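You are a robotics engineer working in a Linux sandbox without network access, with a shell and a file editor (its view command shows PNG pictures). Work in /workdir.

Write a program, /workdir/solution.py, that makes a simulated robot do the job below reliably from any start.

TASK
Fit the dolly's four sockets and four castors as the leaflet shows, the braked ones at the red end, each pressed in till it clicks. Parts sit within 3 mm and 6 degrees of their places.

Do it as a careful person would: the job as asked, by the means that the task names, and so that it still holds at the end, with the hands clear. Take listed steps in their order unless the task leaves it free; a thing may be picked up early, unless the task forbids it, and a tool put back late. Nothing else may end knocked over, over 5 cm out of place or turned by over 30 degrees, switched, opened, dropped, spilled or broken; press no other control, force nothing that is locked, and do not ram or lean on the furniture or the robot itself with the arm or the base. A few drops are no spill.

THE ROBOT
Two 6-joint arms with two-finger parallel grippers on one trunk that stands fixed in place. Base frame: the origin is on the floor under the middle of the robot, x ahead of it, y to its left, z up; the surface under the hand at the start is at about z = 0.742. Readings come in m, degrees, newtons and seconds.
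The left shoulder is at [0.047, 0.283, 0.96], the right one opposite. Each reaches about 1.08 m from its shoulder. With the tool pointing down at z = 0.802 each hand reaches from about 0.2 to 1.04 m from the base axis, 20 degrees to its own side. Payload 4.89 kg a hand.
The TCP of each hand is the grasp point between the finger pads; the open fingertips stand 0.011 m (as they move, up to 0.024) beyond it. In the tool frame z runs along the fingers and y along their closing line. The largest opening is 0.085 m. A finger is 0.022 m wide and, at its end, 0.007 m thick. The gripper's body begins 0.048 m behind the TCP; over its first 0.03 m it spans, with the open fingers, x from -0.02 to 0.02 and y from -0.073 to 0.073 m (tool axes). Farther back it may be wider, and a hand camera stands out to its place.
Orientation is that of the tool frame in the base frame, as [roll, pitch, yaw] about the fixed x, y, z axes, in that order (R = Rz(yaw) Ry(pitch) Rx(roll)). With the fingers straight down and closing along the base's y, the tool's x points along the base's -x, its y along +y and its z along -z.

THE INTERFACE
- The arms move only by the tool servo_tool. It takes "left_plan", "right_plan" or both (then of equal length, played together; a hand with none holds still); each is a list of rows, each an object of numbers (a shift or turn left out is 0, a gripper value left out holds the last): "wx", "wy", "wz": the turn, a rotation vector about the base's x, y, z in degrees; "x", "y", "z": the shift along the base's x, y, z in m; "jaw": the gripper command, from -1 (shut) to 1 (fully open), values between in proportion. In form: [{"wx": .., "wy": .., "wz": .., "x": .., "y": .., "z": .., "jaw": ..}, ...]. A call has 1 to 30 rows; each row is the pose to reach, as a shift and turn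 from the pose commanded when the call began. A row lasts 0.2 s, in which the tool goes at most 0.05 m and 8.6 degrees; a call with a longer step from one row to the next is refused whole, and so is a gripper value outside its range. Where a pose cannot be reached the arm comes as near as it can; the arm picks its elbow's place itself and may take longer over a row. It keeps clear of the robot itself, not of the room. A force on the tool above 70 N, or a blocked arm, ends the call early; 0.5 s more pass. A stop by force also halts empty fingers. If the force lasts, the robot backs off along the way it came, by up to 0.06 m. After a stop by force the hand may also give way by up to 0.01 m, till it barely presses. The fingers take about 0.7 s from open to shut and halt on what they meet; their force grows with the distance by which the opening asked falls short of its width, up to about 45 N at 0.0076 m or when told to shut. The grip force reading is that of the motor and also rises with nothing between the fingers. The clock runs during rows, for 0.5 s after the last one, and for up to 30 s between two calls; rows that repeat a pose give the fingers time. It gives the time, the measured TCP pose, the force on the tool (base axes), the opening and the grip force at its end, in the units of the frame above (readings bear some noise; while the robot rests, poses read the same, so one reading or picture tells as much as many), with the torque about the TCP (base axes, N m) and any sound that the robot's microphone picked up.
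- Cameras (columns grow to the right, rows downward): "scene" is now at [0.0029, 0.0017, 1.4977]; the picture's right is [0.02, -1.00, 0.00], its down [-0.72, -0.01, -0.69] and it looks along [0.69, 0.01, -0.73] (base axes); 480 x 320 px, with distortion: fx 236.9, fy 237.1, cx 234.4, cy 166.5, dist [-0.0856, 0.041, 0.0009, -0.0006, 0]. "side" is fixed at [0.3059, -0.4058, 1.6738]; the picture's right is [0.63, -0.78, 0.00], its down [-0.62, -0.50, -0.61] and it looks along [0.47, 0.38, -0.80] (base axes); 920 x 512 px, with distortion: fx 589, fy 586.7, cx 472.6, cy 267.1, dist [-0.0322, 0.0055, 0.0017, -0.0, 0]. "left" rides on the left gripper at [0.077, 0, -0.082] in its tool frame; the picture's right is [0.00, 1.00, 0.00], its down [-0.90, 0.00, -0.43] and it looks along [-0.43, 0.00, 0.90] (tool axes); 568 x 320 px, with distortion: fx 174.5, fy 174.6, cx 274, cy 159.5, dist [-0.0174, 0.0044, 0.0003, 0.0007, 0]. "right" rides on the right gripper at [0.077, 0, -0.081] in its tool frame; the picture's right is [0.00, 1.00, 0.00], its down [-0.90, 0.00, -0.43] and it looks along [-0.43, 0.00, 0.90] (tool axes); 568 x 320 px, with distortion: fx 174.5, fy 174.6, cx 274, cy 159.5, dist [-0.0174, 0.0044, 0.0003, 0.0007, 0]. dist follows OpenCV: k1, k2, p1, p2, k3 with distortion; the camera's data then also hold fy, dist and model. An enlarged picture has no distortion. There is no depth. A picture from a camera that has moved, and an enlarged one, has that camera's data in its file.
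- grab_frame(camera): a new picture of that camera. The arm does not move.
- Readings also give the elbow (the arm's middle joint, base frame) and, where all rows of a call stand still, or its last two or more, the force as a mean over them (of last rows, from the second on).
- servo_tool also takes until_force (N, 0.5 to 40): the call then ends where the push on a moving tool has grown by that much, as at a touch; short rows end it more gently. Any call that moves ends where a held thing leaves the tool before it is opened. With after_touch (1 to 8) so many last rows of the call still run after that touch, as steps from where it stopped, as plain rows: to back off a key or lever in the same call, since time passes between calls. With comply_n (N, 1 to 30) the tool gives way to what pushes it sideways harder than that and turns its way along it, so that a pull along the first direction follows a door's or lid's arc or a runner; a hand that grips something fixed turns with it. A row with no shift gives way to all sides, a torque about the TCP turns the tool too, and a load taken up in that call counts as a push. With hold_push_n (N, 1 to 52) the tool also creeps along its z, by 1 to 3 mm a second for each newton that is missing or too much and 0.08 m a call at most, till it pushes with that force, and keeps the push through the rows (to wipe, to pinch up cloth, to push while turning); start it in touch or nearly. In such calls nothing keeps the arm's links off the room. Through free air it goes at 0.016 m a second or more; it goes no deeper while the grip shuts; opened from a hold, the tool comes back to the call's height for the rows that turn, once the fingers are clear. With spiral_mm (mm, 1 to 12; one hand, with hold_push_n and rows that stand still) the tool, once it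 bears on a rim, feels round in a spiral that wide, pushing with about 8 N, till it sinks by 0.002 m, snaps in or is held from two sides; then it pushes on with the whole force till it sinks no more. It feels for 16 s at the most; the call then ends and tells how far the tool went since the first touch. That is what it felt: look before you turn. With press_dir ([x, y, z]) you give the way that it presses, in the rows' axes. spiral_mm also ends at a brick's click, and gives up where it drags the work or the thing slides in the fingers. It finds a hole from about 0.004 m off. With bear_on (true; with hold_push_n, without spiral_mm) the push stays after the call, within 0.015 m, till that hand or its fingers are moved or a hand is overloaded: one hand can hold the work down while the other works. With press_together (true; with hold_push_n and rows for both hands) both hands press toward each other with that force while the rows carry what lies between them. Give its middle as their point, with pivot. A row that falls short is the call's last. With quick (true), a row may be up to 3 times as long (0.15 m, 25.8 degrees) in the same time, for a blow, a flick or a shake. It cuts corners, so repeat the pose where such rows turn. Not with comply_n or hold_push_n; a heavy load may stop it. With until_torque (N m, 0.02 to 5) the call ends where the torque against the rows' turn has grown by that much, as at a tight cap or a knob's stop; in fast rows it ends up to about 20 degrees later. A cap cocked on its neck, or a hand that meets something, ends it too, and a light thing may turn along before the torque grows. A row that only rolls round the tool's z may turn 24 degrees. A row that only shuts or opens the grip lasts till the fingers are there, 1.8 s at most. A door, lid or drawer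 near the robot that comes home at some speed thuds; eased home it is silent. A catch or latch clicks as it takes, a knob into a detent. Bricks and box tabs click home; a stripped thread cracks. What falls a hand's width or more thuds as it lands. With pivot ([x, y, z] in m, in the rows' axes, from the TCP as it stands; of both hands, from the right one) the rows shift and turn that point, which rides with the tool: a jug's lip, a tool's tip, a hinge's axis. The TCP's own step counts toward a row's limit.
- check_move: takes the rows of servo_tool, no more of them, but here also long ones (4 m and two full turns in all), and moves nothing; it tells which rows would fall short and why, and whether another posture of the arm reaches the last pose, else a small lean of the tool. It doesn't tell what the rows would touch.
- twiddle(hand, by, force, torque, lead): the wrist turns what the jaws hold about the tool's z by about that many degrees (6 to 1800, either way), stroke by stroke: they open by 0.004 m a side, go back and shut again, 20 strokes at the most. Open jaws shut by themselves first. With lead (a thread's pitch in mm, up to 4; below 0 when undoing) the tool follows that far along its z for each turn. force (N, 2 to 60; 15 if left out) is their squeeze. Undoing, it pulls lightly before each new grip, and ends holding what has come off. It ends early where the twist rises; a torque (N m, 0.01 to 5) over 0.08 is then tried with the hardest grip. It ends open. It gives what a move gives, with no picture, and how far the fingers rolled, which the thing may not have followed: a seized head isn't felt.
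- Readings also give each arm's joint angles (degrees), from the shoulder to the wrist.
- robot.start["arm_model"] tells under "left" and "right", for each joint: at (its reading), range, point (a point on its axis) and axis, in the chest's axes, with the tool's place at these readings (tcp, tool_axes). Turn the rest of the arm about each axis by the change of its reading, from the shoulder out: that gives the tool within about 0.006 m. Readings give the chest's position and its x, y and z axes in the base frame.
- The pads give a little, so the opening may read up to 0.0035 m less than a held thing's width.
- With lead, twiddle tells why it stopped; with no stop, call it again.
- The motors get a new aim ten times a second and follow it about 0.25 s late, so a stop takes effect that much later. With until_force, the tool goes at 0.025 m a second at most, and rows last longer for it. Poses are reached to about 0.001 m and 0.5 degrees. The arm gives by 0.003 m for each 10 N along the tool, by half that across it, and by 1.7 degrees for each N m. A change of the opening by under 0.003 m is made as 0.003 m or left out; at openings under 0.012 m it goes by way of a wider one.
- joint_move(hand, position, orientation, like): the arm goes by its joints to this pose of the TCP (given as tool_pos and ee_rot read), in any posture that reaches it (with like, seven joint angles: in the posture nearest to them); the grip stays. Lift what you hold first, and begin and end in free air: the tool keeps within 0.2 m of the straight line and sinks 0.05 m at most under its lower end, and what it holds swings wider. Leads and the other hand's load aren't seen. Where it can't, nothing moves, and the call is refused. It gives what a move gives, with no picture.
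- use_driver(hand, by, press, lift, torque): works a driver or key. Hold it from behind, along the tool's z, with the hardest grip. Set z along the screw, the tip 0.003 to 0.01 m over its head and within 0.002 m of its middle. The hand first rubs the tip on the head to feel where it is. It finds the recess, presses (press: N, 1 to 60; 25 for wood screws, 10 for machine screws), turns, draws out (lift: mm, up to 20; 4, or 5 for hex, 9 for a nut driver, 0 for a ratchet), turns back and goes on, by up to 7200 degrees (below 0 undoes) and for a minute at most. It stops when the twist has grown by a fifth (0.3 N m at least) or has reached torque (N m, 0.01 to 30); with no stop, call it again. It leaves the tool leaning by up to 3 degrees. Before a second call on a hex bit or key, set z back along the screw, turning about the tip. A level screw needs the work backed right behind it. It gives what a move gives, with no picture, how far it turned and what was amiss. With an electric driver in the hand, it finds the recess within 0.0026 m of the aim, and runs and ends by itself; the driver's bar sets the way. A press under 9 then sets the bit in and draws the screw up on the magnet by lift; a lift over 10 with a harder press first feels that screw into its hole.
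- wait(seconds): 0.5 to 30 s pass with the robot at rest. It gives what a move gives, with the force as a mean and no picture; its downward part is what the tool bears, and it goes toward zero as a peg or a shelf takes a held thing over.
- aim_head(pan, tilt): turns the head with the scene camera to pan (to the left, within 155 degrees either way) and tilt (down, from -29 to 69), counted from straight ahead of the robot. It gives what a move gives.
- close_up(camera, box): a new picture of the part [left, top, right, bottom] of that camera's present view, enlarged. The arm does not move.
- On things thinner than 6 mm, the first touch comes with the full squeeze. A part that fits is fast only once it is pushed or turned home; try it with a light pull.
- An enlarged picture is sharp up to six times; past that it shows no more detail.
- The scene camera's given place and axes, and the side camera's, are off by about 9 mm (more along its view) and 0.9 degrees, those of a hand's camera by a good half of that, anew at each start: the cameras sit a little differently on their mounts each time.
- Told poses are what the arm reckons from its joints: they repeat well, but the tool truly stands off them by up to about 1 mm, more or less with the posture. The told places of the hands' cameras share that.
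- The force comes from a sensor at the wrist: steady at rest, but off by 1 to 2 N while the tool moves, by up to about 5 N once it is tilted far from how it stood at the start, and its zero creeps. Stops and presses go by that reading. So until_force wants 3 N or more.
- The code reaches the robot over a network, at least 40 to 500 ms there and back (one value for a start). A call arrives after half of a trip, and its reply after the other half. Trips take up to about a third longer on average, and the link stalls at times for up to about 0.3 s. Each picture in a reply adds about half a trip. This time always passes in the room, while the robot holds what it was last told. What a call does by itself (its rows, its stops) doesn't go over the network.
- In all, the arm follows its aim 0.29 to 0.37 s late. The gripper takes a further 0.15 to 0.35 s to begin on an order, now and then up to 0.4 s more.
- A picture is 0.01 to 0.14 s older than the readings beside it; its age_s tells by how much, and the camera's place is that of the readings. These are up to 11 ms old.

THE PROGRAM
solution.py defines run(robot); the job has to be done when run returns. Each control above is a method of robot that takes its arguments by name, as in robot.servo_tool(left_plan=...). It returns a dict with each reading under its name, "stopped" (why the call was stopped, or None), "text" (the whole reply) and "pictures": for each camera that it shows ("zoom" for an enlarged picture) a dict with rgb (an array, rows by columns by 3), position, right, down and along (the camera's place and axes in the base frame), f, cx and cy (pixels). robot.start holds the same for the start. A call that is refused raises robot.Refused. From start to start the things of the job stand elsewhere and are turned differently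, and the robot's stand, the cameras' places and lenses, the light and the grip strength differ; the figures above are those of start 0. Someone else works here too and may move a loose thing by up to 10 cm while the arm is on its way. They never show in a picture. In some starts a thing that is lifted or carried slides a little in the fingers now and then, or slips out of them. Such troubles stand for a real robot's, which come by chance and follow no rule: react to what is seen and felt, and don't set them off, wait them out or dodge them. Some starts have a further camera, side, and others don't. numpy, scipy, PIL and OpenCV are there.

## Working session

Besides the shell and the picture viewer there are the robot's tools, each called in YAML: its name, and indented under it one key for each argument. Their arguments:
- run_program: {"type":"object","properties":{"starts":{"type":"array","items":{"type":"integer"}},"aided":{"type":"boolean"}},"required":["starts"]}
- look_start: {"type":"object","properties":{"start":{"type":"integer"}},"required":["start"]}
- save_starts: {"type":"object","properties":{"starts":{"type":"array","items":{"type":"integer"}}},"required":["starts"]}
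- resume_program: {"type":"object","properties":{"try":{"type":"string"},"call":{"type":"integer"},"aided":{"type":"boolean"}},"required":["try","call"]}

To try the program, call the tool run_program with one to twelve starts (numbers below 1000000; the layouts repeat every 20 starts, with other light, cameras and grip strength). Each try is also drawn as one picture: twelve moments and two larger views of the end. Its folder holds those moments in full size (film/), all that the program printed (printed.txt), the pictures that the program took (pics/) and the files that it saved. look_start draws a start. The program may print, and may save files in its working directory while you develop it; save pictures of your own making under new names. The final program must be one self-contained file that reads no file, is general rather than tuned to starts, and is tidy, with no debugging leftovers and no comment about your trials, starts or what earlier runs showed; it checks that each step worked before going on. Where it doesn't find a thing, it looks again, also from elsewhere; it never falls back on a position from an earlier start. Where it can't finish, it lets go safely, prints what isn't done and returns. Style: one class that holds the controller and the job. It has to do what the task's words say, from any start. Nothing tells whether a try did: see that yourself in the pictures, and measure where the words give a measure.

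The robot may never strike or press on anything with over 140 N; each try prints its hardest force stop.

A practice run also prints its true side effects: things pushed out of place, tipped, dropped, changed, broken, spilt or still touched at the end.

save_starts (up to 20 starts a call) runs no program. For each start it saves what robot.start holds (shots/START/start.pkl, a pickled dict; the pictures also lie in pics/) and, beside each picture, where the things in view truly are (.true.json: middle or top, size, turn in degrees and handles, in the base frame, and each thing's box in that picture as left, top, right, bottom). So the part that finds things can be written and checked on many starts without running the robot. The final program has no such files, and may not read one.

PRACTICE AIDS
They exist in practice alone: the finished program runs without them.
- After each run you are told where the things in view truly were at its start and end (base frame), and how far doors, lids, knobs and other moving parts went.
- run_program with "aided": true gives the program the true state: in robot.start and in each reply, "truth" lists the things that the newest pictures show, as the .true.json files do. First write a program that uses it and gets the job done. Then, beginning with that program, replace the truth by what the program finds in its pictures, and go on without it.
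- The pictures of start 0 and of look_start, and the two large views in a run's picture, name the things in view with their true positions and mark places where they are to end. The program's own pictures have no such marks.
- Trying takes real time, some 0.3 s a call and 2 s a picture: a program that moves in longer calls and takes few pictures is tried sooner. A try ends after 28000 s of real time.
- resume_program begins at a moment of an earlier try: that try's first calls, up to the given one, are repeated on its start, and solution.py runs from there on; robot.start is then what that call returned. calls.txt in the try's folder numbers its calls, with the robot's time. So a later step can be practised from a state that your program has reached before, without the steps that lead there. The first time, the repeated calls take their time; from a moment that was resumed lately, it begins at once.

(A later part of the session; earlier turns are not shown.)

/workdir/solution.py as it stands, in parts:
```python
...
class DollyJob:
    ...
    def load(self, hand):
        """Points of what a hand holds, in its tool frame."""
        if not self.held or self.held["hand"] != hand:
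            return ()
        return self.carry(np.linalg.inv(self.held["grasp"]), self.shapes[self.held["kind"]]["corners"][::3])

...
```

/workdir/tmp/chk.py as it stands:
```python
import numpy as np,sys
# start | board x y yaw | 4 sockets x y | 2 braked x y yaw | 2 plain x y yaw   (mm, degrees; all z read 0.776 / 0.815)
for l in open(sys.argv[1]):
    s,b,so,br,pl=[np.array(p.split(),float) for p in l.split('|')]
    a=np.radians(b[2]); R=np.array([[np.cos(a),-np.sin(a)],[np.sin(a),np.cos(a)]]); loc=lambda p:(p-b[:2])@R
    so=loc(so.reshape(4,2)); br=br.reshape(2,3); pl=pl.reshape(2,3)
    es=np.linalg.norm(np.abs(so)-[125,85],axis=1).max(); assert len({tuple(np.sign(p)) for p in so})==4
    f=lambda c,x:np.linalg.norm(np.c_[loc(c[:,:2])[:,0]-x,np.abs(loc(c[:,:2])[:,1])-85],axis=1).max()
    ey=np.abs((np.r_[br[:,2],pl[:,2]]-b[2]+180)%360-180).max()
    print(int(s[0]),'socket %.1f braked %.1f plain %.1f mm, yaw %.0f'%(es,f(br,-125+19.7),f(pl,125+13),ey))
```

```bash
cd /workdir && cmp solution.py tmp/solution_039.py && echo same; cat runs/039_start4003/printed.txt; cat > tmp/seq.py <<'E'
import sys,glob,json
run=sys.argv[1]
F=sorted(glob.glob(f'runs/{run}/pics/*_zoom.json'),key=lambda f:int(f.split('/')[-1].split('_')[0]))
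C=[l.split() for l in open(f'runs/{run}/calls.txt') if 'close_up' in l]
P=[(int(c[0]),f.split('/')[-1][:3],[round(x,2) for x in json.load(open(f))['position']]) for f,c in zip(F,C)]
for i in range(7,len(P)):
    if P[i][2][2]>1.15 and P[i-1][2][2]<1.15: print('survey at call',P[i][0],'before:',P[i-2:i])
E
python3 tmp/seq.py 039_start4003
```

```text
same
Setback: the fingers met something on the way to a part.
Setback: the fingers met something on the way to a part.
survey at call 242 before: [(222, '261', [0.52, -0.1, 0.98]), (236, '276', [0.67, -0.43, 0.92])]
survey at call 270 before: [(260, '301', [0.78, -0.56, 0.9]), (263, '305', [0.82, -0.4, 0.92])]
```

View /workdir/runs/039_start4003/film.png

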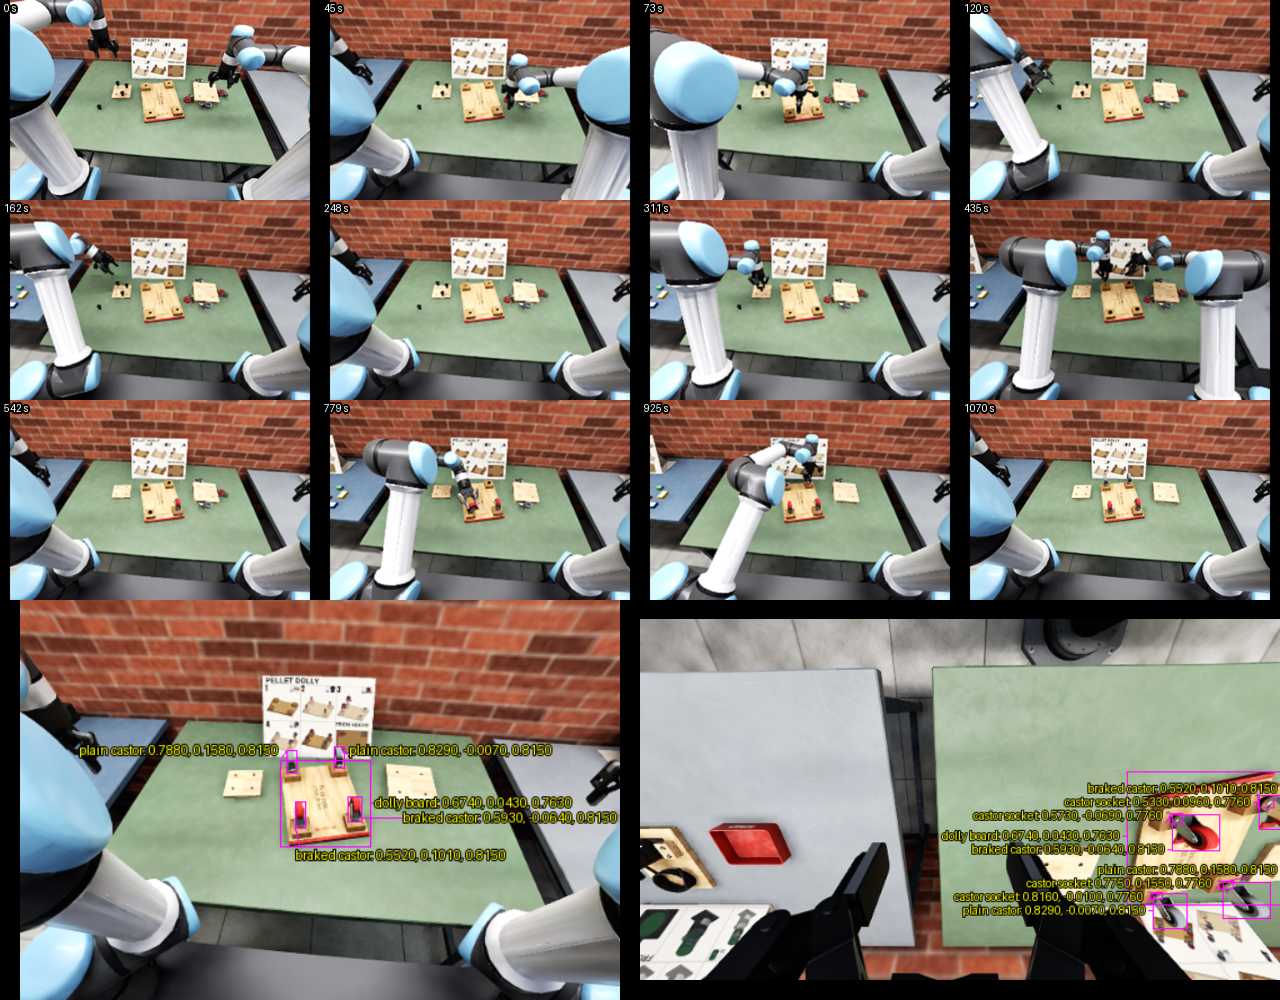

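```bash
cd /workdir && python3 - <<'E'
import cv2,numpy as np,glob
F=sorted(glob.glob('runs/039_start4003/pics/*_zoom.png'),key=lambda f:int(f.split('/')[-1].split('_')[0]))
C=[l.split() for l in open('runs/039_start4003/calls.txt') if 'close_up' in l]
sel=[f for f,c in zip(F,C) if int(c[0]) in (236,260,263) or 283<int(c[0])<300][:6]
print(sel)
ims=[cv2.resize(cv2.imread(f),(568,319)) for f in sel]; ims+=[0*ims[0]]*(6-len(ims))
cv2.imwrite('tmp/a.png',np.vstack([np.hstack(ims[:3]),np.hstack(ims[3:])]))
E
```

```text
['runs/039_start4003/pics/276_zoom.png', 'runs/039_start4003/pics/301_zoom.png', 'runs/039_start4003/pics/305_zoom.png', 'runs/039_start4003/pics/329_zoom.png', 'runs/039_start4003/pics/331_zoom.png', 'runs/039_start4003/pics/334_zoom.png']
```

View /workdir/tmp/a.png

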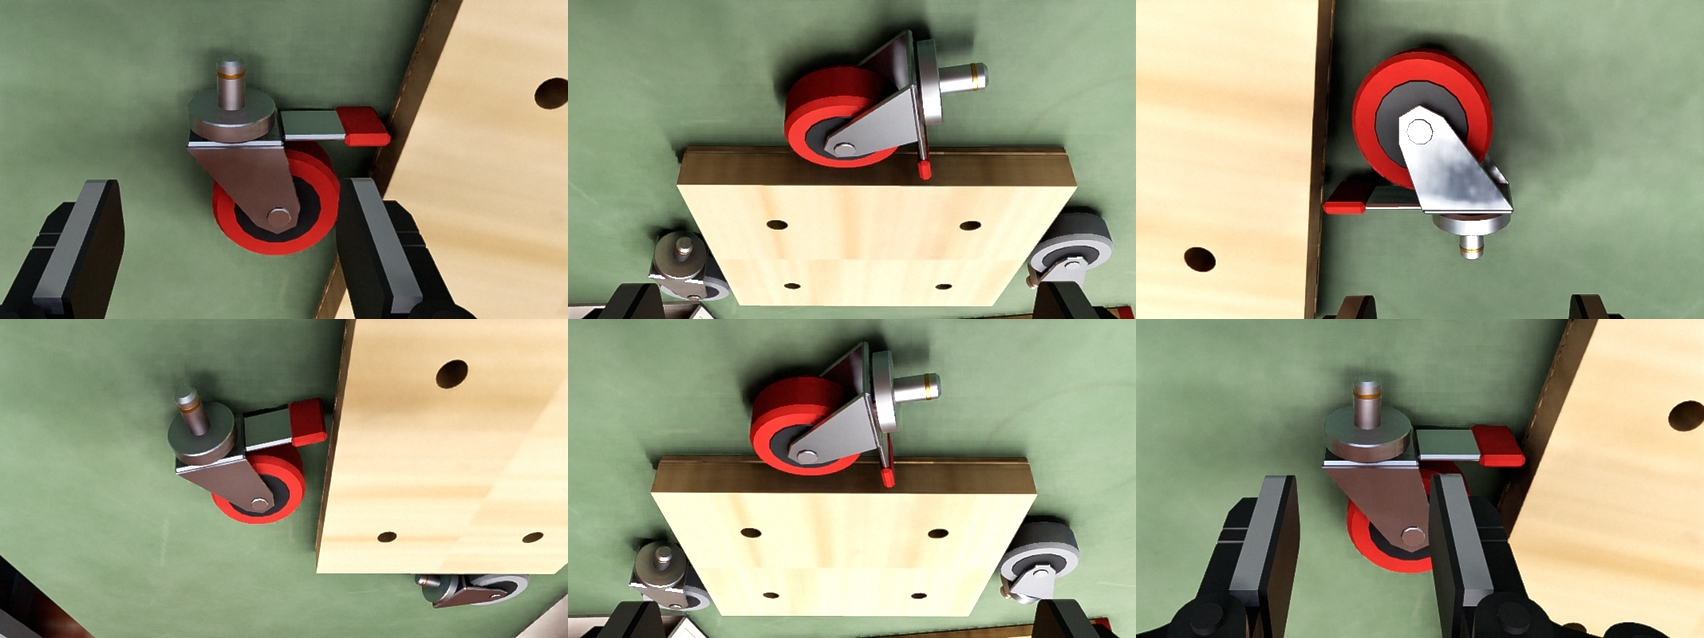

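run_program:
  starts: [4020,4041,4064,4087,4108,4129,4150,4171,4192,4216,4238,4259]

```text
start 4020: the program ran to its end; ended at 786 s after 318 calls; force stops 0; side effects: none; picture: runs/040_start4020/film.png
truly, at the start (base frame, m): dolly board middle [0.782, 0.033, 0.763], turned -96.0 degrees; castor socket middle [0.757, 0.428, 0.758], turned -34.0 degrees; castor socket middle [0.818, 0.44, 0.758], turned 110.0 degrees; castor socket middle [0.756, 0.25, 0.758], turned 127.0 degrees; castor socket middle [0.888, 0.279, 0.758], turned -102.0 degrees; braked castor middle [0.741, -0.232, 0.789], turned -88.0 degrees; braked castor middle [0.903, -0.429, 0.756], turned 72.0 degrees; plain castor middle [0.844, -0.221, 0.789], turned -88.0 degrees; plain castor middle [0.583, -0.219, 0.757], turned 15.0 degrees; socket holder middle [0.725, 0.329, 0.756], turned -86.0 degrees; castor holder middle [0.794, -0.254, 0.754], turned -88.0 degrees
truly, at the end (base frame, m): dolly board middle [0.783, 0.032, 0.763], turned -96.0 degrees; castor socket middle [0.685, -0.083, 0.776], turned 10.0 degrees; castor socket middle [0.711, 0.165, 0.776], turned 128.0 degrees; castor socket middle [0.88, 0.148, 0.776], turned -21.0 degrees; castor socket middle [0.855, -0.101, 0.776], turned 98.0 degrees; braked castor middle [0.709, 0.145, 0.815], turned -96.0 degrees; braked castor middle [0.878, 0.128, 0.815], turned -95.0 degrees; plain castor middle [0.684, -0.096, 0.815], turned -96.0 degrees; plain castor middle [0.853, -0.114, 0.815], turned -96.0 degrees

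start 4041: the program ran to its end; ended at 894 s after 350 calls; force stops 0; side effects: none; picture: runs/040_start4041/film.png
truly, at the start (base frame, m): dolly board middle [0.714, 0.087, 0.763], turned 169.0 degrees; castor socket middle [0.672, 0.496, 0.758], turned -103.0 degrees; castor socket middle [0.86, 0.459, 0.758], turned 5.0 degrees; castor socket middle [0.659, 0.434, 0.758], turned 144.0 degrees; castor socket middle [0.794, 0.314, 0.773], turned -150.0 degrees; braked castor middle [0.69, -0.155, 0.789], turned -107.0 degrees; braked castor middle [0.953, -0.288, 0.756], turned 77.0 degrees; plain castor middle [0.792, -0.177, 0.789], turned -107.0 degrees; plain castor middle [0.572, -0.35, 0.757], turned -162.0 degrees; castor holder middle [0.733, -0.193, 0.754], turned -107.0 degrees; socket holder middle [0.793, 0.377, 0.756], turned -85.0 degrees
truly, at the end (base frame, m): dolly board middle [0.714, 0.088, 0.763], turned 170.0 degrees; castor socket middle [0.576, 0.027, 0.776], turned 129.0 degrees; castor socket middle [0.821, -0.018, 0.776], turned 154.0 degrees; castor socket middle [0.852, 0.149, 0.776], turned 4.0 degrees; castor socket middle [0.607, 0.194, 0.776], turned 5.0 degrees; braked castor middle [0.833, 0.153, 0.815], turned 170.0 degrees; braked castor middle [0.802, -0.014, 0.815], turned 169.0 degrees; plain castor middle [0.594, 0.197, 0.815], turned 169.0 degrees; plain castor middle [0.563, 0.03, 0.815], turned 170.0 degrees
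Setback: the part has slipped out of the fingers.

start 4064: the program ran to its end; ended at 1040 s after 407 calls; force stops 0; side effects: none; picture: runs/040_start4064/film.png
truly, at the start (base frame, m): dolly board middle [0.837, -0.012, 0.763], turned -177.0 degrees; castor socket middle [0.691, 0.313, 0.758], turned -156.0 degrees; castor socket middle [0.923, 0.257, 0.773], turned -104.0 degrees; castor socket middle [0.682, 0.196, 0.758], turned 168.0 degrees; castor socket middle [0.874, 0.186, 0.773], turned -73.0 degrees; braked castor middle [0.724, -0.225, 0.756], turned 172.0 degrees; braked castor middle [0.758, -0.455, 0.756], turned -80.0 degrees; plain castor middle [0.902, -0.162, 0.758], turned -66.0 degrees; plain castor middle [0.586, -0.255, 0.757], turned 121.0 degrees; castor holder middle [0.862, -0.28, 0.754], turned -81.0 degrees; socket holder middle [0.882, 0.232, 0.756], turned -104.0 degrees
truly, at the end (base frame, m): dolly board middle [0.837, -0.012, 0.763], turned -177.0 degrees; castor socket middle [0.957, 0.08, 0.776], turned 85.0 degrees; castor socket middle [0.708, 0.066, 0.776], turned -162.0 degrees; castor socket middle [0.717, -0.104, 0.776], turned -161.0 degrees; castor socket middle [0.967, -0.09, 0.776], turned -14.0 degrees; braked castor middle [0.947, -0.091, 0.815], turned -177.0 degrees; braked castor middle [0.937, 0.078, 0.815], turned -177.0 degrees; plain castor middle [0.695, 0.065, 0.815], turned -176.0 degrees; plain castor middle [0.704, -0.105, 0.815], turned -177.0 degrees
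Setback: a plain part is no longer where it was.
Setback: the part has slipped out of the fingers.

start 4087: the program ran to its end; ended at 782 s after 349 calls; force stops 0; side effects: none; picture: runs/040_start4087/film.png
truly, at the start (base frame, m): dolly board middle [0.76, 0.039, 0.763], turned -70.0 degrees; castor socket middle [0.687, 0.422, 0.758], turned -73.0 degrees; castor socket middle [0.789, 0.431, 0.758], turned -83.0 degrees; castor socket middle [0.697, 0.271, 0.773], turned 83.0 degrees; castor socket middle [0.803, 0.334, 0.753], turned 125.0 degrees; braked castor middle [0.696, -0.301, 0.789], turned -72.0 degrees; braked castor middle [0.89, -0.323, 0.757], turned -97.0 degrees; plain castor middle [0.826, -0.241, 0.789], turned 159.0 degrees; plain castor middle [0.642, -0.462, 0.757], turned -88.0 degrees; castor holder middle [0.753, -0.307, 0.754], turned -72.0 degrees; socket holder middle [0.72, 0.335, 0.756], turned -90.0 degrees
truly, at the end (base frame, m): dolly board middle [0.76, 0.039, 0.763], turned -70.0 degrees; castor socket middle [0.797, 0.186, 0.776], turned 109.0 degrees; castor socket middle [0.637, 0.128, 0.776], turned -22.0 degrees; castor socket middle [0.883, -0.049, 0.776], turned -51.0 degrees; castor socket middle [0.723, -0.107, 0.776], turned 98.0 degrees; braked castor middle [0.644, 0.109, 0.815], turned -70.0 degrees; braked castor middle [0.804, 0.167, 0.815], turned -70.0 degrees; plain castor middle [0.728, -0.119, 0.815], turned -70.0 degrees; plain castor middle [0.887, -0.061, 0.815], turned -70.0 degrees
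Setback: a socket part is no longer where it was.

start 4108: the program ran to its end; ended at 932 s after 363 calls; force stops 0; side effects: none; picture: runs/040_start4108/film.png
truly, at the start (base frame, m): dolly board middle [0.707, -0.017, 0.763], turned -99.0 degrees; castor socket middle [0.655, 0.38, 0.758], turned 144.0 degrees; castor socket middle [0.805, 0.357, 0.758], turned -173.0 degrees; castor socket middle [0.606, 0.291, 0.758], turned 130.0 degrees; castor socket middle [0.813, 0.208, 0.773], turned 164.0 degrees; braked castor middle [0.572, -0.271, 0.756], turned 127.0 degrees; braked castor middle [0.888, -0.48, 0.756], turned 111.0 degrees; plain castor middle [0.852, -0.29, 0.757], turned 163.0 degrees; plain castor middle [0.579, -0.41, 0.757], turned -168.0 degrees; castor holder middle [0.73, -0.315, 0.754], turned -90.0 degrees; socket holder middle [0.758, 0.265, 0.756], turned -85.0 degrees
truly, at the end (base frame, m): dolly board middle [0.706, -0.017, 0.763], turned -99.0 degrees; castor socket middle [0.81, 0.093, 0.776], turned 6.0 degrees; castor socket middle [0.643, 0.12, 0.776], turned 157.0 degrees; castor socket middle [0.77, -0.154, 0.776], turned -170.0 degrees; castor socket middle [0.602, -0.126, 0.776], turned -70.0 degrees; braked castor middle [0.639, 0.101, 0.815], turned -99.0 degrees; braked castor middle [0.807, 0.073, 0.815], turned -99.0 degrees; plain castor middle [0.768, -0.167, 0.815], turned -99.0 degrees; plain castor middle [0.6, -0.139, 0.815], turned -99.0 degrees

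start 4129: the program ran to its end; ended at 968 s after 382 calls; force stops 0; side effects: none; picture: runs/040_start4129/film.png
truly, at the start (base frame, m): dolly board middle [0.641, 0.038, 0.763], turned 14.0 degrees; castor socket middle [0.676, 0.329, 0.773], turned -93.0 degrees; castor socket middle [0.74, 0.395, 0.758], turned 23.0 degrees; castor socket middle [0.621, 0.254, 0.758], turned -20.0 degrees; castor socket middle [0.812, 0.254, 0.753], turned 99.0 degrees; braked castor middle [0.606, -0.24, 0.789], turned -123.0 degrees; braked castor middle [0.847, -0.475, 0.756], turned -42.0 degrees; plain castor middle [0.845, -0.329, 0.757], turned -26.0 degrees; plain castor middle [0.532, -0.349, 0.757], turned 35.0 degrees; castor holder middle [0.637, -0.288, 0.754], turned -123.0 degrees; socket holder middle [0.724, 0.29, 0.756], turned -93.0 degrees
truly, at the end (base frame, m): dolly board middle [0.642, 0.039, 0.763], turned 14.0 degrees; castor socket middle [0.541, -0.074, 0.776], turned -139.0 degrees; castor socket middle [0.5, 0.091, 0.776], turned -94.0 degrees; castor socket middle [0.784, -0.013, 0.776], turned -61.0 degrees; castor socket middle [0.743, 0.151, 0.776], turned 57.0 degrees; braked castor middle [0.561, -0.07, 0.815], turned 13.0 degrees; braked castor middle [0.519, 0.096, 0.815], turned 15.0 degrees; plain castor middle [0.797, -0.01, 0.815], turned 14.0 degrees; plain castor middle [0.755, 0.155, 0.815], turned 14.0 degrees
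Setback: the part has slipped out of the fingers.
Setback: the right hand did not arrive (stopped in row 5 (right hand): the held thing left the tool; the commanded pose is now the measured one).

start 4150: the program ran to its end; ended at 719 s after 318 calls; force stops 0; side effects: none; picture: runs/040_start4150/film.png
truly, at the start (base frame, m): dolly board middle [0.665, -0.039, 0.763], turned 20.0 degrees; castor socket middle [0.649, 0.343, 0.758], turned -77.0 degrees; castor socket middle [0.725, 0.332, 0.758], turned -108.0 degrees; castor socket middle [0.593, 0.224, 0.758], turned -173.0 degrees; castor socket middle [0.776, 0.154, 0.754], turned 91.0 degrees; braked castor middle [0.778, -0.289, 0.756], turned -45.0 degrees; braked castor middle [0.761, -0.476, 0.789], turned -110.0 degrees; plain castor middle [0.833, -0.337, 0.777], turned -104.0 degrees; plain castor middle [0.498, -0.317, 0.757], turned 137.0 degrees; socket holder middle [0.67, 0.235, 0.756], turned -90.0 degrees; castor holder middle [0.735, -0.397, 0.754], turned -110.0 degrees
truly, at the end (base frame, m): dolly board middle [0.665, -0.039, 0.763], turned 21.0 degrees; castor socket middle [0.518, -0.003, 0.776], turned -163.0 degrees; castor socket middle [0.578, -0.163, 0.776], turned 65.0 degrees; castor socket middle [0.812, -0.075, 0.776], turned 4.0 degrees; castor socket middle [0.753, 0.084, 0.776], turned 124.0 degrees; braked castor middle [0.537, 0.004, 0.815], turned 21.0 degrees; braked castor middle [0.597, -0.156, 0.815], turned 20.0 degrees; plain castor middle [0.824, -0.07, 0.815], turned 21.0 degrees; plain castor middle [0.765, 0.089, 0.815], turned 21.0 degrees

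start 4171: the program ran to its end; ended at 827 s after 353 calls; force stops 0; side effects: none; picture: runs/040_start4171/film.png
truly, at the start (base frame, m): dolly board middle [0.771, 0.001, 0.763], turned -91.0 degrees; castor socket middle [0.63, 0.356, 0.758], turned -145.0 degrees; castor socket middle [0.762, 0.383, 0.758], turned 92.0 degrees; castor socket middle [0.706, 0.199, 0.753], turned -172.0 degrees; castor socket middle [0.81, 0.247, 0.758], turned -142.0 degrees; braked castor middle [0.55, -0.224, 0.756], turned -23.0 degrees; braked castor middle [0.705, -0.426, 0.783], turned 40.0 degrees; plain castor middle [0.873, -0.24, 0.757], turned -169.0 degrees; plain castor middle [0.594, -0.382, 0.789], turned -97.0 degrees; castor holder middle [0.653, -0.33, 0.754], turned -97.0 degrees; socket holder middle [0.72, 0.285, 0.756], turned -90.0 degrees
truly, at the end (base frame, m): dolly board middle [0.771, 0.001, 0.763], turned -91.0 degrees; castor socket middle [0.684, -0.123, 0.776], turned 65.0 degrees; castor socket middle [0.857, 0.125, 0.776], turned -135.0 degrees; castor socket middle [0.854, -0.125, 0.776], turned -46.0 degrees; castor socket middle [0.687, 0.127, 0.776], turned -12.0 degrees; braked castor middle [0.857, 0.105, 0.815], turned -91.0 degrees; braked castor middle [0.687, 0.107, 0.815], turned -91.0 degrees; plain castor middle [0.854, -0.138, 0.815], turned -90.0 degrees; plain castor middle [0.684, -0.136, 0.815], turned -91.0 degrees
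Setback: the fingers met something on the way to a part.

start 4192: the program ran to its end; ended at 874 s after 343 calls; force stops 0; side effects: none; picture: runs/040_start4192/film.png
truly, at the start (base frame, m): dolly board middle [0.596, 0.03, 0.763], turned -170.0 degrees; castor socket middle [0.545, 0.334, 0.758], turned 45.0 degrees; castor socket middle [0.754, 0.307, 0.758], turned -90.0 degrees; castor socket middle [0.58, 0.27, 0.758], turned -88.0 degrees; castor socket middle [0.66, 0.257, 0.773], turned 120.0 degrees; braked castor middle [0.471, -0.192, 0.762], turned -155.0 degrees; braked castor middle [0.701, -0.265, 0.757], turned 148.0 degrees; plain castor middle [0.849, -0.213, 0.757], turned -136.0 degrees; plain castor middle [0.528, -0.35, 0.789], turned -80.0 degrees; socket holder middle [0.67, 0.285, 0.756], turned -90.0 degrees; castor holder middle [0.569, -0.284, 0.754], turned -80.0 degrees
truly, at the end (base frame, m): dolly board middle [0.597, 0.029, 0.763], turned -170.0 degrees; castor socket middle [0.488, -0.076, 0.776], turned 26.0 degrees; castor socket middle [0.705, 0.135, 0.776], turned 9.0 degrees; castor socket middle [0.735, -0.032, 0.776], turned -85.0 degrees; castor socket middle [0.459, 0.091, 0.776], turned 23.0 degrees; braked castor middle [0.715, -0.036, 0.815], turned -170.0 degrees; braked castor middle [0.685, 0.131, 0.815], turned -170.0 degrees; plain castor middle [0.476, -0.078, 0.815], turned -170.0 degrees; plain castor middle [0.446, 0.089, 0.815], turned -170.0 degrees
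Setback: the part has slipped out of the fingers.

start 4216: the program ran to its end; ended at 839 s after 348 calls; force stops 0; side effects: none; picture: runs/040_start4216/film.png
truly, at the start (base frame, m): dolly board middle [0.804, -0.056, 0.763], turned 21.0 degrees; castor socket middle [0.694, 0.284, 0.758], turned -111.0 degrees; castor socket middle [0.841, 0.402, 0.758], turned 32.0 degrees; castor socket middle [0.771, 0.12, 0.753], turned 141.0 degrees; castor socket middle [0.869, 0.212, 0.773], turned -26.0 degrees; braked castor middle [0.841, -0.344, 0.789], turned -104.0 degrees; braked castor middle [0.907, -0.513, 0.756], turned 86.0 degrees; plain castor middle [0.944, -0.362, 0.789], turned -104.0 degrees; plain castor middle [0.625, -0.328, 0.757], turned -131.0 degrees; socket holder middle [0.825, 0.264, 0.756], turned -105.0 degrees
truly, at the end (base frame, m): dolly board middle [0.803, -0.056, 0.763], turned 21.0 degrees; castor socket middle [0.656, -0.021, 0.776], turned 34.0 degrees; castor socket middle [0.951, -0.09, 0.776], turned -99.0 degrees; castor socket middle [0.889, 0.069, 0.776], turned -40.0 degrees; castor socket middle [0.717, -0.18, 0.776], turned -40.0 degrees; braked castor middle [0.736, -0.172, 0.815], turned 22.0 degrees; braked castor middle [0.675, -0.014, 0.815], turned 22.0 degrees; plain castor middle [0.901, 0.074, 0.815], turned 21.0 degrees; plain castor middle [0.963, -0.085, 0.815], turned 22.0 degrees

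start 4238: the program ran to its end; ended at 793 s after 332 calls; force stops 0; side effects: none; picture: runs/040_start4238/film.png
truly, at the start (base frame, m): dolly board middle [0.687, -0.058, 0.763], turned -92.0 degrees; castor socket middle [0.56, 0.218, 0.758], turned -92.0 degrees; castor socket middle [0.797, 0.268, 0.773], turned 90.0 degrees; castor socket middle [0.668, 0.208, 0.758], turned -7.0 degrees; castor socket middle [0.738, 0.193, 0.773], turned -147.0 degrees; braked castor middle [0.549, -0.285, 0.788], turned -150.0 degrees; braked castor middle [0.802, -0.516, 0.756], turned -60.0 degrees; plain castor middle [0.619, -0.367, 0.789], turned -117.0 degrees; plain castor middle [0.435, -0.354, 0.757], turned -53.0 degrees; castor holder middle [0.558, -0.372, 0.754], turned -117.0 degrees; socket holder middle [0.729, 0.271, 0.756], turned -118.0 degrees
truly, at the end (base frame, m): dolly board middle [0.687, -0.058, 0.763], turned -92.0 degrees; castor socket middle [0.767, -0.186, 0.776], turned 75.0 degrees; castor socket middle [0.606, 0.07, 0.776], turned -129.0 degrees; castor socket middle [0.597, -0.18, 0.776], turned -127.0 degrees; castor socket middle [0.776, 0.064, 0.776], turned 13.0 degrees; braked castor middle [0.606, 0.05, 0.815], turned -91.0 degrees; braked castor middle [0.775, 0.044, 0.815], turned -93.0 degrees; plain castor middle [0.597, -0.193, 0.815], turned -92.0 degrees; plain castor middle [0.767, -0.199, 0.815], turned -92.0 degrees; castor holder middle [0.558, -0.372, 0.754], turned -117.0 degrees

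start 4259: the program ran to its end; ended at 1028 s after 386 calls; force stops 0; side effects: none; picture: runs/040_start4259/film.png
truly, at the start (base frame, m): dolly board middle [0.748, 0.093, 0.763], turned -21.0 degrees; castor socket middle [0.722, 0.492, 0.758], turned -48.0 degrees; castor socket middle [0.906, 0.451, 0.773], turned -85.0 degrees; castor socket middle [0.685, 0.314, 0.758], turned -62.0 degrees; castor socket middle [0.847, 0.372, 0.773], turned -174.0 degrees; braked castor middle [0.744, -0.131, 0.767], turned 50.0 degrees; braked castor middle [0.836, -0.375, 0.756], turned -5.0 degrees; plain castor middle [1.018, -0.21, 0.757], turned 134.0 degrees; plain castor middle [0.625, -0.289, 0.757], turned 36.0 degrees; socket holder middle [0.896, 0.384, 0.756], turned -74.0 degrees; castor holder middle [0.857, -0.205, 0.754], turned -92.0 degrees
truly, at the end (base frame, m): dolly board middle [0.747, 0.094, 0.763], turned -21.0 degrees; castor socket middle [0.895, 0.128, 0.776], turned -127.0 degrees; castor socket middle [0.833, -0.03, 0.776], turned -80.0 degrees; castor socket middle [0.6, 0.061, 0.776], turned -107.0 degrees; castor socket middle [0.662, 0.219, 0.776], turned 176.0 degrees; braked castor middle [0.68, 0.212, 0.815], turned -21.0 degrees; braked castor middle [0.619, 0.053, 0.815], turned -21.0 degrees; plain castor middle [0.907, 0.123, 0.815], turned -21.0 degrees; plain castor middle [0.845, -0.035, 0.815], turned -21.0 degrees
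Setback: the fingers did not close on the part as they should.
```

```bash
cd /workdir && cat > tmp/e40.txt <<'E'
4003 | 674 43 14 | 775 155 816 -10 533 96 573 -69 | 593 -64 14 552 101 14 | 788 158 14 829 -7 14
4020 | 783 32 -96 | 685 -83 711 165 880 148 855 -101 | 709 145 -96 878 128 -95 | 684 -96 -96 853 -114 -96
4041 | 714 88 170 | 576 27 821 -18 852 149 607 194 | 833 153 170 802 -14 169 | 594 197 169 563 30 170
4064 | 837 -12 -177 | 957 80 708 66 717 -104 967 -90 | 947 -91 -177 937 78 -177 | 695 65 -176 704 -105 -177
4087 | 760 39 -70 | 797 186 637 128 883 -49 723 -107 | 644 109 -70 804 167 -70 | 728 -119 -70 887 -61 -70
4108 | 706 -17 -99 | 810 93 643 120 770 -154 602 -126 | 639 101 -99 807 73 -99 | 768 -167 -99 600 -139 -99
4129 | 642 39 14 | 541 -74 500 91 784 -13 743 151 | 561 -70 13 519 96 15 | 797 -10 14 755 155 14
4150 | 665 -39 21 | 518 -3 578 -163 812 -75 753 84 | 537 4 21 597 -156 20 | 824 -70 21 765 89 21
4171 | 771 1 -91 | 684 -123 857 125 854 -125 687 127 | 857 105 -91 687 107 -91 | 854 -138 -90 684 -136 -91
4192 | 597 29 -170 | 488 -76 705 135 735 -32 459 91 | 715 -36 -170 685 131 -170 | 476 -78 -170 446 89 -170
4216 | 803 -56 21 | 656 -21 951 -90 889 69 717 -180 | 736 -172 22 675 -14 22 | 901 74 21 963 -85 22
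4238 | 687 -58 -92 | 767 -186 606 70 597 -180 776 64 | 606 50 -91 775 44 -93 | 597 -193 -92 767 -199 -92
4259 | 747 94 -21 | 895 128 833 -30 600 61 662 219 | 680 212 -21 619 53 -21 | 907 123 -21 845 -35 -21
E
python3 tmp/chk.py tmp/e40.txt; cmp solution.py tmp/solution_039.py && echo same
```

```text
4003 socket 1.1 braked 1.2 plain 1.1 mm, yaw 0
4020 socket 0.8 braked 0.8 plain 0.4 mm, yaw 1
4041 socket 1.5 braked 0.9 plain 1.8 mm, yaw 1
4064 socket 0.8 braked 0.8 plain 1.0 mm, yaw 1
4087 socket 0.7 braked 0.2 plain 1.0 mm, yaw 0
4108 socket 1.4 braked 0.9 plain 1.1 mm, yaw 0
4129 socket 0.8 braked 1.2 plain 0.5 mm, yaw 1
4150 socket 2.1 braked 1.6 plain 1.8 mm, yaw 1
4171 socket 1.3 braked 1.1 plain 0.6 mm, yaw 1
4192 socket 1.0 braked 0.9 plain 0.7 mm, yaw 0
4216 socket 1.0 braked 1.4 plain 1.2 mm, yaw 1
4238 socket 0.7 braked 0.7 plain 0.2 mm, yaw 1
4259 socket 1.6 braked 1.2 plain 1.1 mm, yaw 0
same
```

run_program:
  starts: [5002,5025,5046,5073,5094,5115,5137,5143,5168,5199]

```text
start 5002: the program ran to its end; ended at 826 s after 338 calls; force stops 0; side effects: none; picture: runs/041_start5002/film.png
truly, at the start (base frame, m): dolly board middle [0.585, -0.016, 0.763], turned -75.0 degrees; castor socket middle [0.672, 0.389, 0.758], turned 129.0 degrees; castor socket middle [0.767, 0.372, 0.758], turned -57.0 degrees; castor socket middle [0.592, 0.24, 0.773], turned -95.0 degrees; castor socket middle [0.798, 0.31, 0.758], turned 35.0 degrees; braked castor middle [0.531, -0.283, 0.757], turned 158.0 degrees; braked castor middle [0.608, -0.506, 0.756], turned -158.0 degrees; plain castor middle [0.732, -0.283, 0.789], turned -90.0 degrees; plain castor middle [0.502, -0.393, 0.757], turned -8.0 degrees; socket holder middle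 [0.629, 0.271, 0.756], turned -95.0 degrees; castor holder middle [0.68, -0.315, 0.754], turned -90.0 degrees; dolly leaflet middle [0.971, -0.006, 0.875], turned -99.0 degrees
truly, at the end (base frame, m): dolly board middle [0.585, -0.016, 0.763], turned -75.0 degrees; castor socket middle [0.7, -0.114, 0.776], turned -63.0 degrees; castor socket middle [0.634, 0.127, 0.776], turned 119.0 degrees; castor socket middle [0.47, 0.082, 0.776], turned -134.0 degrees; castor socket middle [0.536, -0.159, 0.776], turned -102.0 degrees; braked castor middle [0.639, 0.108, 0.815], turned -75.0 degrees; braked castor middle [0.475, 0.063, 0.815], turned -74.0 degrees; plain castor middle [0.539, -0.171, 0.815], turned -75.0 degrees; plain castor middle [0.703, -0.127, 0.815], turned -75.0 degrees
Setback: the part has slipped out of the fingers.

start 5025: the program ran to its end; ended at 897 s after 385 calls; force stops 0; side effects: none; picture: runs/041_start5025/film.png
truly, at the start (base frame, m): dolly board middle [0.762, 0.122, 0.763], turned 90.0 degrees; castor socket middle [0.622, 0.457, 0.773], turned -93.0 degrees; castor socket middle [0.672, 0.472, 0.758], turned -126.0 degrees; castor socket middle [0.606, 0.353, 0.773], turned 61.0 degrees; castor socket middle [0.829, 0.358, 0.758], turned -62.0 degrees; braked castor middle [0.509, -0.064, 0.756], turned -18.0 degrees; braked castor middle [0.611, -0.196, 0.772], turned 85.0 degrees; plain castor middle [0.831, -0.139, 0.789], turned -80.0 degrees; plain castor middle [0.744, -0.245, 0.789], turned -80.0 degrees; socket holder middle [0.666, 0.387, 0.756], turned -99.0 degrees; castor holder middle [0.785, -0.179, 0.754], turned -80.0 degrees
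truly, at the end (base frame, m): dolly board middle [0.763, 0.121, 0.763], turned 90.0 degrees; castor socket middle [0.677, 0.246, 0.776], turned -37.0 degrees; castor socket middle [0.678, -0.004, 0.776], turned 165.0 degrees; castor socket middle [0.847, 0.247, 0.776], turned -32.0 degrees; castor socket middle [0.848, -0.003, 0.776], turned 171.0 degrees; braked castor middle [0.678, 0.016, 0.815], turned 90.0 degrees; braked castor middle [0.848, 0.017, 0.815], turned 90.0 degrees; plain castor middle [0.847, 0.26, 0.815], turned 91.0 degrees; plain castor middle [0.678, 0.259, 0.815], turned 90.0 degrees; socket holder middle [0.666, 0.387, 0.756], turned -99.0 degrees
Setback: the part does not show in the fingers as it should.
Setback: the part has slipped out of the fingers.
Setback: the part has slipped out of the fingers.

start 5046: the program ran to its end; ended at 752 s after 315 calls; force stops 0; side effects: none; picture: runs/041_start5046/film.png
truly, at the start (base frame, m): dolly board middle [0.768, 0.105, 0.763], turned -26.0 degrees; castor socket middle [0.663, 0.424, 0.758], turned 70.0 degrees; castor socket middle [0.785, 0.504, 0.758], turned 104.0 degrees; castor socket middle [0.74, 0.373, 0.773], turned -17.0 degrees; castor socket middle [0.854, 0.397, 0.773], turned -111.0 degrees; braked castor middle [0.736, -0.125, 0.789], turned -153.0 degrees; braked castor middle [1.013, -0.294, 0.756], turned -99.0 degrees; plain castor middle [0.946, -0.175, 0.757], turned -21.0 degrees; plain castor middle [0.758, -0.35, 0.757], turned -86.0 degrees; socket holder middle [0.805, 0.397, 0.756], turned -96.0 degrees; castor holder middle [0.755, -0.21, 0.754], turned -88.0 degrees
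truly, at the end (base frame, m): dolly board middle [0.767, 0.106, 0.763], turned -26.0 degrees; castor socket middle [0.692, 0.237, 0.776], turned -144.0 degrees; castor socket middle [0.841, -0.026, 0.776], turned -160.0 degrees; castor socket middle [0.917, 0.127, 0.776], turned -178.0 degrees; castor socket middle [0.617, 0.085, 0.776], turned -10.0 degrees; braked castor middle [0.635, 0.076, 0.815], turned -26.0 degrees; braked castor middle [0.71, 0.228, 0.815], turned -27.0 degrees; plain castor middle [0.928, 0.121, 0.815], turned -26.0 degrees; plain castor middle [0.853, -0.032, 0.815], turned -26.0 degrees

start 5073: the program ran to its end; ended at 793 s after 334 calls; force stops 0; side effects: none; picture: runs/041_start5073/film.png
truly, at the start (base frame, m): dolly board middle [0.695, 0.0, 0.763], turned -90.0 degrees; castor socket middle [0.536, 0.285, 0.758], turned -108.0 degrees; castor socket middle [0.717, 0.358, 0.758], turned -87.0 degrees; castor socket middle [0.589, 0.271, 0.773], turned -28.0 degrees; castor socket middle [0.648, 0.215, 0.758], turned 43.0 degrees; braked castor middle [0.57, -0.223, 0.772], turned 179.0 degrees; braked castor middle [0.793, -0.457, 0.769], turned 53.0 degrees; plain castor middle [0.906, -0.189, 0.757], turned 9.0 degrees; plain castor middle [0.471, -0.3, 0.757], turned 158.0 degrees; socket holder middle [0.656, 0.293, 0.756], turned -112.0 degrees; castor holder middle [0.747, -0.354, 0.754], turned -96.0 degrees; dolly leaflet middle [0.955, 0.113, 0.875], turned -91.0 degrees
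truly, at the end (base frame, m): dolly board middle [0.694, 0.0, 0.763], turned -90.0 degrees; castor socket middle [0.779, -0.125, 0.776], turned -159.0 degrees; castor socket middle [0.609, -0.125, 0.776], turned 137.0 degrees; castor socket middle [0.779, 0.125, 0.776], turned -21.0 degrees; castor socket middle [0.609, 0.125, 0.776], turned -158.0 degrees; braked castor middle [0.609, 0.105, 0.815], turned -89.0 degrees; braked castor middle [0.778, 0.105, 0.815], turned -90.0 degrees; plain castor middle [0.779, -0.138, 0.815], turned -90.0 degrees; plain castor middle [0.609, -0.138, 0.815], turned -90.0 degrees

start 5094: the program ran to its end; ended at 1167 s after 421 calls; force stops 0; side effects: none; picture: runs/041_start5094/film.png
truly, at the start (base frame, m): dolly board middle [0.775, -0.096, 0.763], turned 4.0 degrees; castor socket middle [0.699, 0.348, 0.758], turned -96.0 degrees; castor socket middle [0.795, 0.337, 0.758], turned 66.0 degrees; castor socket middle [0.711, 0.195, 0.773], turned 53.0 degrees; castor socket middle [0.794, 0.15, 0.773], turned -7.0 degrees; braked castor middle [0.715, -0.322, 0.789], turned -88.0 degrees; braked castor middle [0.911, -0.424, 0.756], turned -162.0 degrees; plain castor middle [0.944, -0.31, 0.757], turned 4.0 degrees; plain castor middle [0.876, -0.499, 0.757], turned -94.0 degrees; castor holder middle [0.768, -0.344, 0.754], turned -88.0 degrees; socket holder middle [0.76, 0.179, 0.756], turned -125.0 degrees
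truly, at the end (base frame, m): dolly board middle [0.776, -0.097, 0.763], turned 4.0 degrees; castor socket middle [0.644, -0.022, 0.776], turned -73.0 degrees; castor socket middle [0.894, -0.002, 0.776], turned 49.0 degrees; castor socket middle [0.907, -0.172, 0.776], turned -120.0 degrees; castor socket middle [0.657, -0.191, 0.776], turned 11.0 degrees; braked castor middle [0.677, -0.19, 0.815], turned 4.0 degrees; braked castor middle [0.664, -0.02, 0.815], turned 5.0 degrees; plain castor middle [0.907, -0.001, 0.815], turned 4.0 degrees; plain castor middle [0.92, -0.171, 0.815], turned 4.0 degrees
Setback: the fingers did not close on the part as they should.
Setback: the part has slipped out of the fingers.
Setback: the right hand did not arrive (stopped in row 6 (right hand): the held thing left the tool; the commanded pose is now the measured one).

start 5115: the program ran to its end; ended at 764 s after 331 calls; force stops 0; side effects: none; picture: runs/041_start5115/film.png
truly, at the start (base frame, m): dolly board middle [0.611, 0.143, 0.763], turned -179.0 degrees; castor socket middle [0.556, 0.45, 0.758], turned 43.0 degrees; castor socket middle [0.825, 0.447, 0.758], turned 59.0 degrees; castor socket middle [0.658, 0.358, 0.773], turned -43.0 degrees; castor socket middle [0.811, 0.354, 0.758], turned 17.0 degrees; braked castor middle [0.619, -0.052, 0.756], turned 30.0 degrees; braked castor middle [0.852, -0.305, 0.772], turned 168.0 degrees; plain castor middle [0.817, -0.053, 0.757], turned -148.0 degrees; plain castor middle [0.591, -0.263, 0.757], turned 120.0 degrees; socket holder middle [0.638, 0.413, 0.756], turned -85.0 degrees; castor holder middle [0.73, -0.215, 0.754], turned -90.0 degrees
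truly, at the end (base frame, m): dolly board middle [0.611, 0.143, 0.763], turned -179.0 degrees; castor socket middle [0.735, 0.229, 0.776], turned 165.0 degrees; castor socket middle [0.487, 0.056, 0.776], turned 16.0 degrees; castor socket middle [0.737, 0.059, 0.776], turned -46.0 degrees; castor socket middle [0.485, 0.226, 0.776], turned -82.0 degrees; braked castor middle [0.715, 0.229, 0.815], turned -179.0 degrees; braked castor middle [0.717, 0.059, 0.815], turned -179.0 degrees; plain castor middle [0.474, 0.056, 0.815], turned -179.0 degrees; plain castor middle [0.472, 0.226, 0.815], turned -180.0 degrees; socket holder middle [0.638, 0.413, 0.756], turned -85.0 degrees

start 5137: the program ran to its end; ended at 862 s after 311 calls; force stops 0; side effects: none; picture: runs/041_start5137/film.png
truly, at the start (base frame, m): dolly board middle [0.643, 0.056, 0.763], turned 97.0 degrees; castor socket middle [0.708, 0.297, 0.754], turned 123.0 degrees; castor socket middle [0.72, 0.463, 0.758], turned -72.0 degrees; castor socket middle [0.592, 0.33, 0.758], turned 23.0 degrees; castor socket middle [0.832, 0.309, 0.773], turned -97.0 degrees; braked castor middle [0.62, -0.211, 0.789], turned -92.0 degrees; braked castor middle [0.774, -0.444, 0.756], turned 112.0 degrees; plain castor middle [0.909, -0.285, 0.757], turned -40.0 degrees; plain castor middle [0.686, -0.462, 0.757], turned -103.0 degrees; socket holder middle [0.802, 0.347, 0.756], turned -97.0 degrees; castor holder middle [0.671, -0.236, 0.754], turned -92.0 degrees
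truly, at the end (base frame, m): dolly board middle [0.643, 0.058, 0.763], turned 97.0 degrees; castor socket middle [0.544, 0.172, 0.776], turned 83.0 degrees; castor socket middle [0.742, -0.056, 0.776], turned 170.0 degrees; castor socket middle [0.713, 0.192, 0.776], turned -24.0 degrees; castor socket middle [0.574, -0.076, 0.776], turned -169.0 degrees; braked castor middle [0.74, -0.036, 0.815], turned 96.0 degrees; braked castor middle [0.572, -0.056, 0.815], turned 96.0 degrees; plain castor middle [0.711, 0.205, 0.815], turned 96.0 degrees; plain castor middle [0.543, 0.185, 0.815], turned 96.0 degrees

start 5143: the program ran to its end; ended at 1019 s after 419 calls; force stops 0; side effects: none; picture: runs/041_start5143/film.png
truly, at the start (base frame, m): dolly board middle [0.674, 0.043, 0.763], turned 14.0 degrees; castor socket middle [0.564, 0.435, 0.758], turned 42.0 degrees; castor socket middle [0.787, 0.368, 0.773], turned 52.0 degrees; castor socket middle [0.686, 0.307, 0.773], turned -140.0 degrees; castor socket middle [0.767, 0.296, 0.773], turned -83.0 degrees; braked castor middle [0.693, -0.158, 0.757], turned -154.0 degrees; braked castor middle [0.77, -0.398, 0.756], turned 101.0 degrees; plain castor middle [0.892, -0.241, 0.757], turned 155.0 degrees; plain castor middle [0.655, -0.259, 0.757], turned -22.0 degrees; socket holder middle [0.729, 0.326, 0.756], turned -83.0 degrees; dolly leaflet middle [1.001, 0.08, 0.875], turned -87.0 degrees; castor holder middle [0.774, -0.275, 0.754], turned -91.0 degrees
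truly, at the end (base frame, m): dolly board middle [0.674, 0.044, 0.763], turned 14.0 degrees; castor socket middle [0.816, -0.008, 0.776], turned -24.0 degrees; castor socket middle [0.532, 0.096, 0.776], turned 103.0 degrees; castor socket middle [0.573, -0.069, 0.776], turned -120.0 degrees; castor socket middle [0.775, 0.156, 0.776], turned -58.0 degrees; braked castor middle [0.593, -0.064, 0.815], turned 14.0 degrees; braked castor middle [0.552, 0.101, 0.815], turned 14.0 degrees; plain castor middle [0.828, -0.005, 0.815], turned 15.0 degrees; plain castor middle [0.787, 0.16, 0.815], turned 14.0 degrees
Setback: the fingers met something on the way to a part.

start 5168: the program ran to its end; ended at 923 s after 390 calls; force stops 0; side effects: none; picture: runs/041_start5168/film.png
truly, at the start (base frame, m): dolly board middle [0.707, -0.017, 0.763], turned -99.0 degrees; castor socket middle [0.655, 0.38, 0.758], turned 144.0 degrees; castor socket middle [0.805, 0.357, 0.758], turned -173.0 degrees; castor socket middle [0.606, 0.291, 0.758], turned 130.0 degrees; castor socket middle [0.813, 0.208, 0.773], turned 164.0 degrees; braked castor middle [0.572, -0.271, 0.756], turned 127.0 degrees; braked castor middle [0.888, -0.48, 0.756], turned 111.0 degrees; plain castor middle [0.852, -0.29, 0.757], turned 163.0 degrees; plain castor middle [0.578, -0.411, 0.757], turned -168.0 degrees; castor holder middle [0.73, -0.315, 0.754], turned -90.0 degrees; socket holder middle [0.759, 0.265, 0.756], turned -85.0 degrees
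truly, at the end (base frame, m): dolly board middle [0.707, -0.016, 0.763], turned -99.0 degrees; castor socket middle [0.644, 0.121, 0.776], turned -174.0 degrees; castor socket middle [0.603, -0.126, 0.776], turned -149.0 degrees; castor socket middle [0.771, -0.154, 0.776], turned 86.0 degrees; castor socket middle [0.812, 0.093, 0.776], turned -115.0 degrees; braked castor middle [0.641, 0.101, 0.815], turned -99.0 degrees; braked castor middle [0.808, 0.073, 0.815], turned -99.0 degrees; plain castor middle [0.769, -0.167, 0.815], turned -100.0 degrees; plain castor middle [0.601, -0.139, 0.815], turned -99.0 degrees
Setback: the fingers did not close on the part as they should.

start 5199: the program ran to its end; ended at 1289 s after 504 calls; force stops 0; side effects: none; picture: runs/041_start5199/film.png
truly, at the start (base frame, m): dolly board middle [0.748, 0.093, 0.763], turned -21.0 degrees; castor socket middle [0.722, 0.492, 0.758], turned -48.0 degrees; castor socket middle [0.906, 0.451, 0.773], turned -85.0 degrees; castor socket middle [0.685, 0.314, 0.758], turned -62.0 degrees; castor socket middle [0.847, 0.372, 0.773], turned -174.0 degrees; braked castor middle [0.744, -0.131, 0.767], turned 50.0 degrees; braked castor middle [0.836, -0.375, 0.756], turned -5.0 degrees; plain castor middle [1.018, -0.21, 0.757], turned 134.0 degrees; plain castor middle [0.625, -0.289, 0.757], turned 36.0 degrees; castor holder middle [0.857, -0.205, 0.754], turned -92.0 degrees; socket holder middle [0.896, 0.384, 0.756], turned -74.0 degrees
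truly, at the end (base frame, m): dolly board middle [0.747, 0.093, 0.763], turned -21.0 degrees; castor socket middle [0.833, -0.032, 0.776], turned -42.0 degrees; castor socket middle [0.662, 0.217, 0.776], turned -23.0 degrees; castor socket middle [0.6, 0.059, 0.776], turned 23.0 degrees; castor socket middle [0.895, 0.126, 0.776], turned -96.0 degrees; braked castor middle [0.681, 0.21, 0.815], turned -21.0 degrees; braked castor middle [0.619, 0.052, 0.815], turned -22.0 degrees; plain castor middle [0.907, 0.121, 0.815], turned -21.0 degrees; plain castor middle [0.845, -0.037, 0.815], turned -21.0 degrees
Setback: the part has slipped out of the fingers.
Setback: the part has slipped out of the fingers.
Setback: the left hand did not arrive (stopped in row 4 (left hand): the held thing left the tool; the commanded pose is now the measured one).
```

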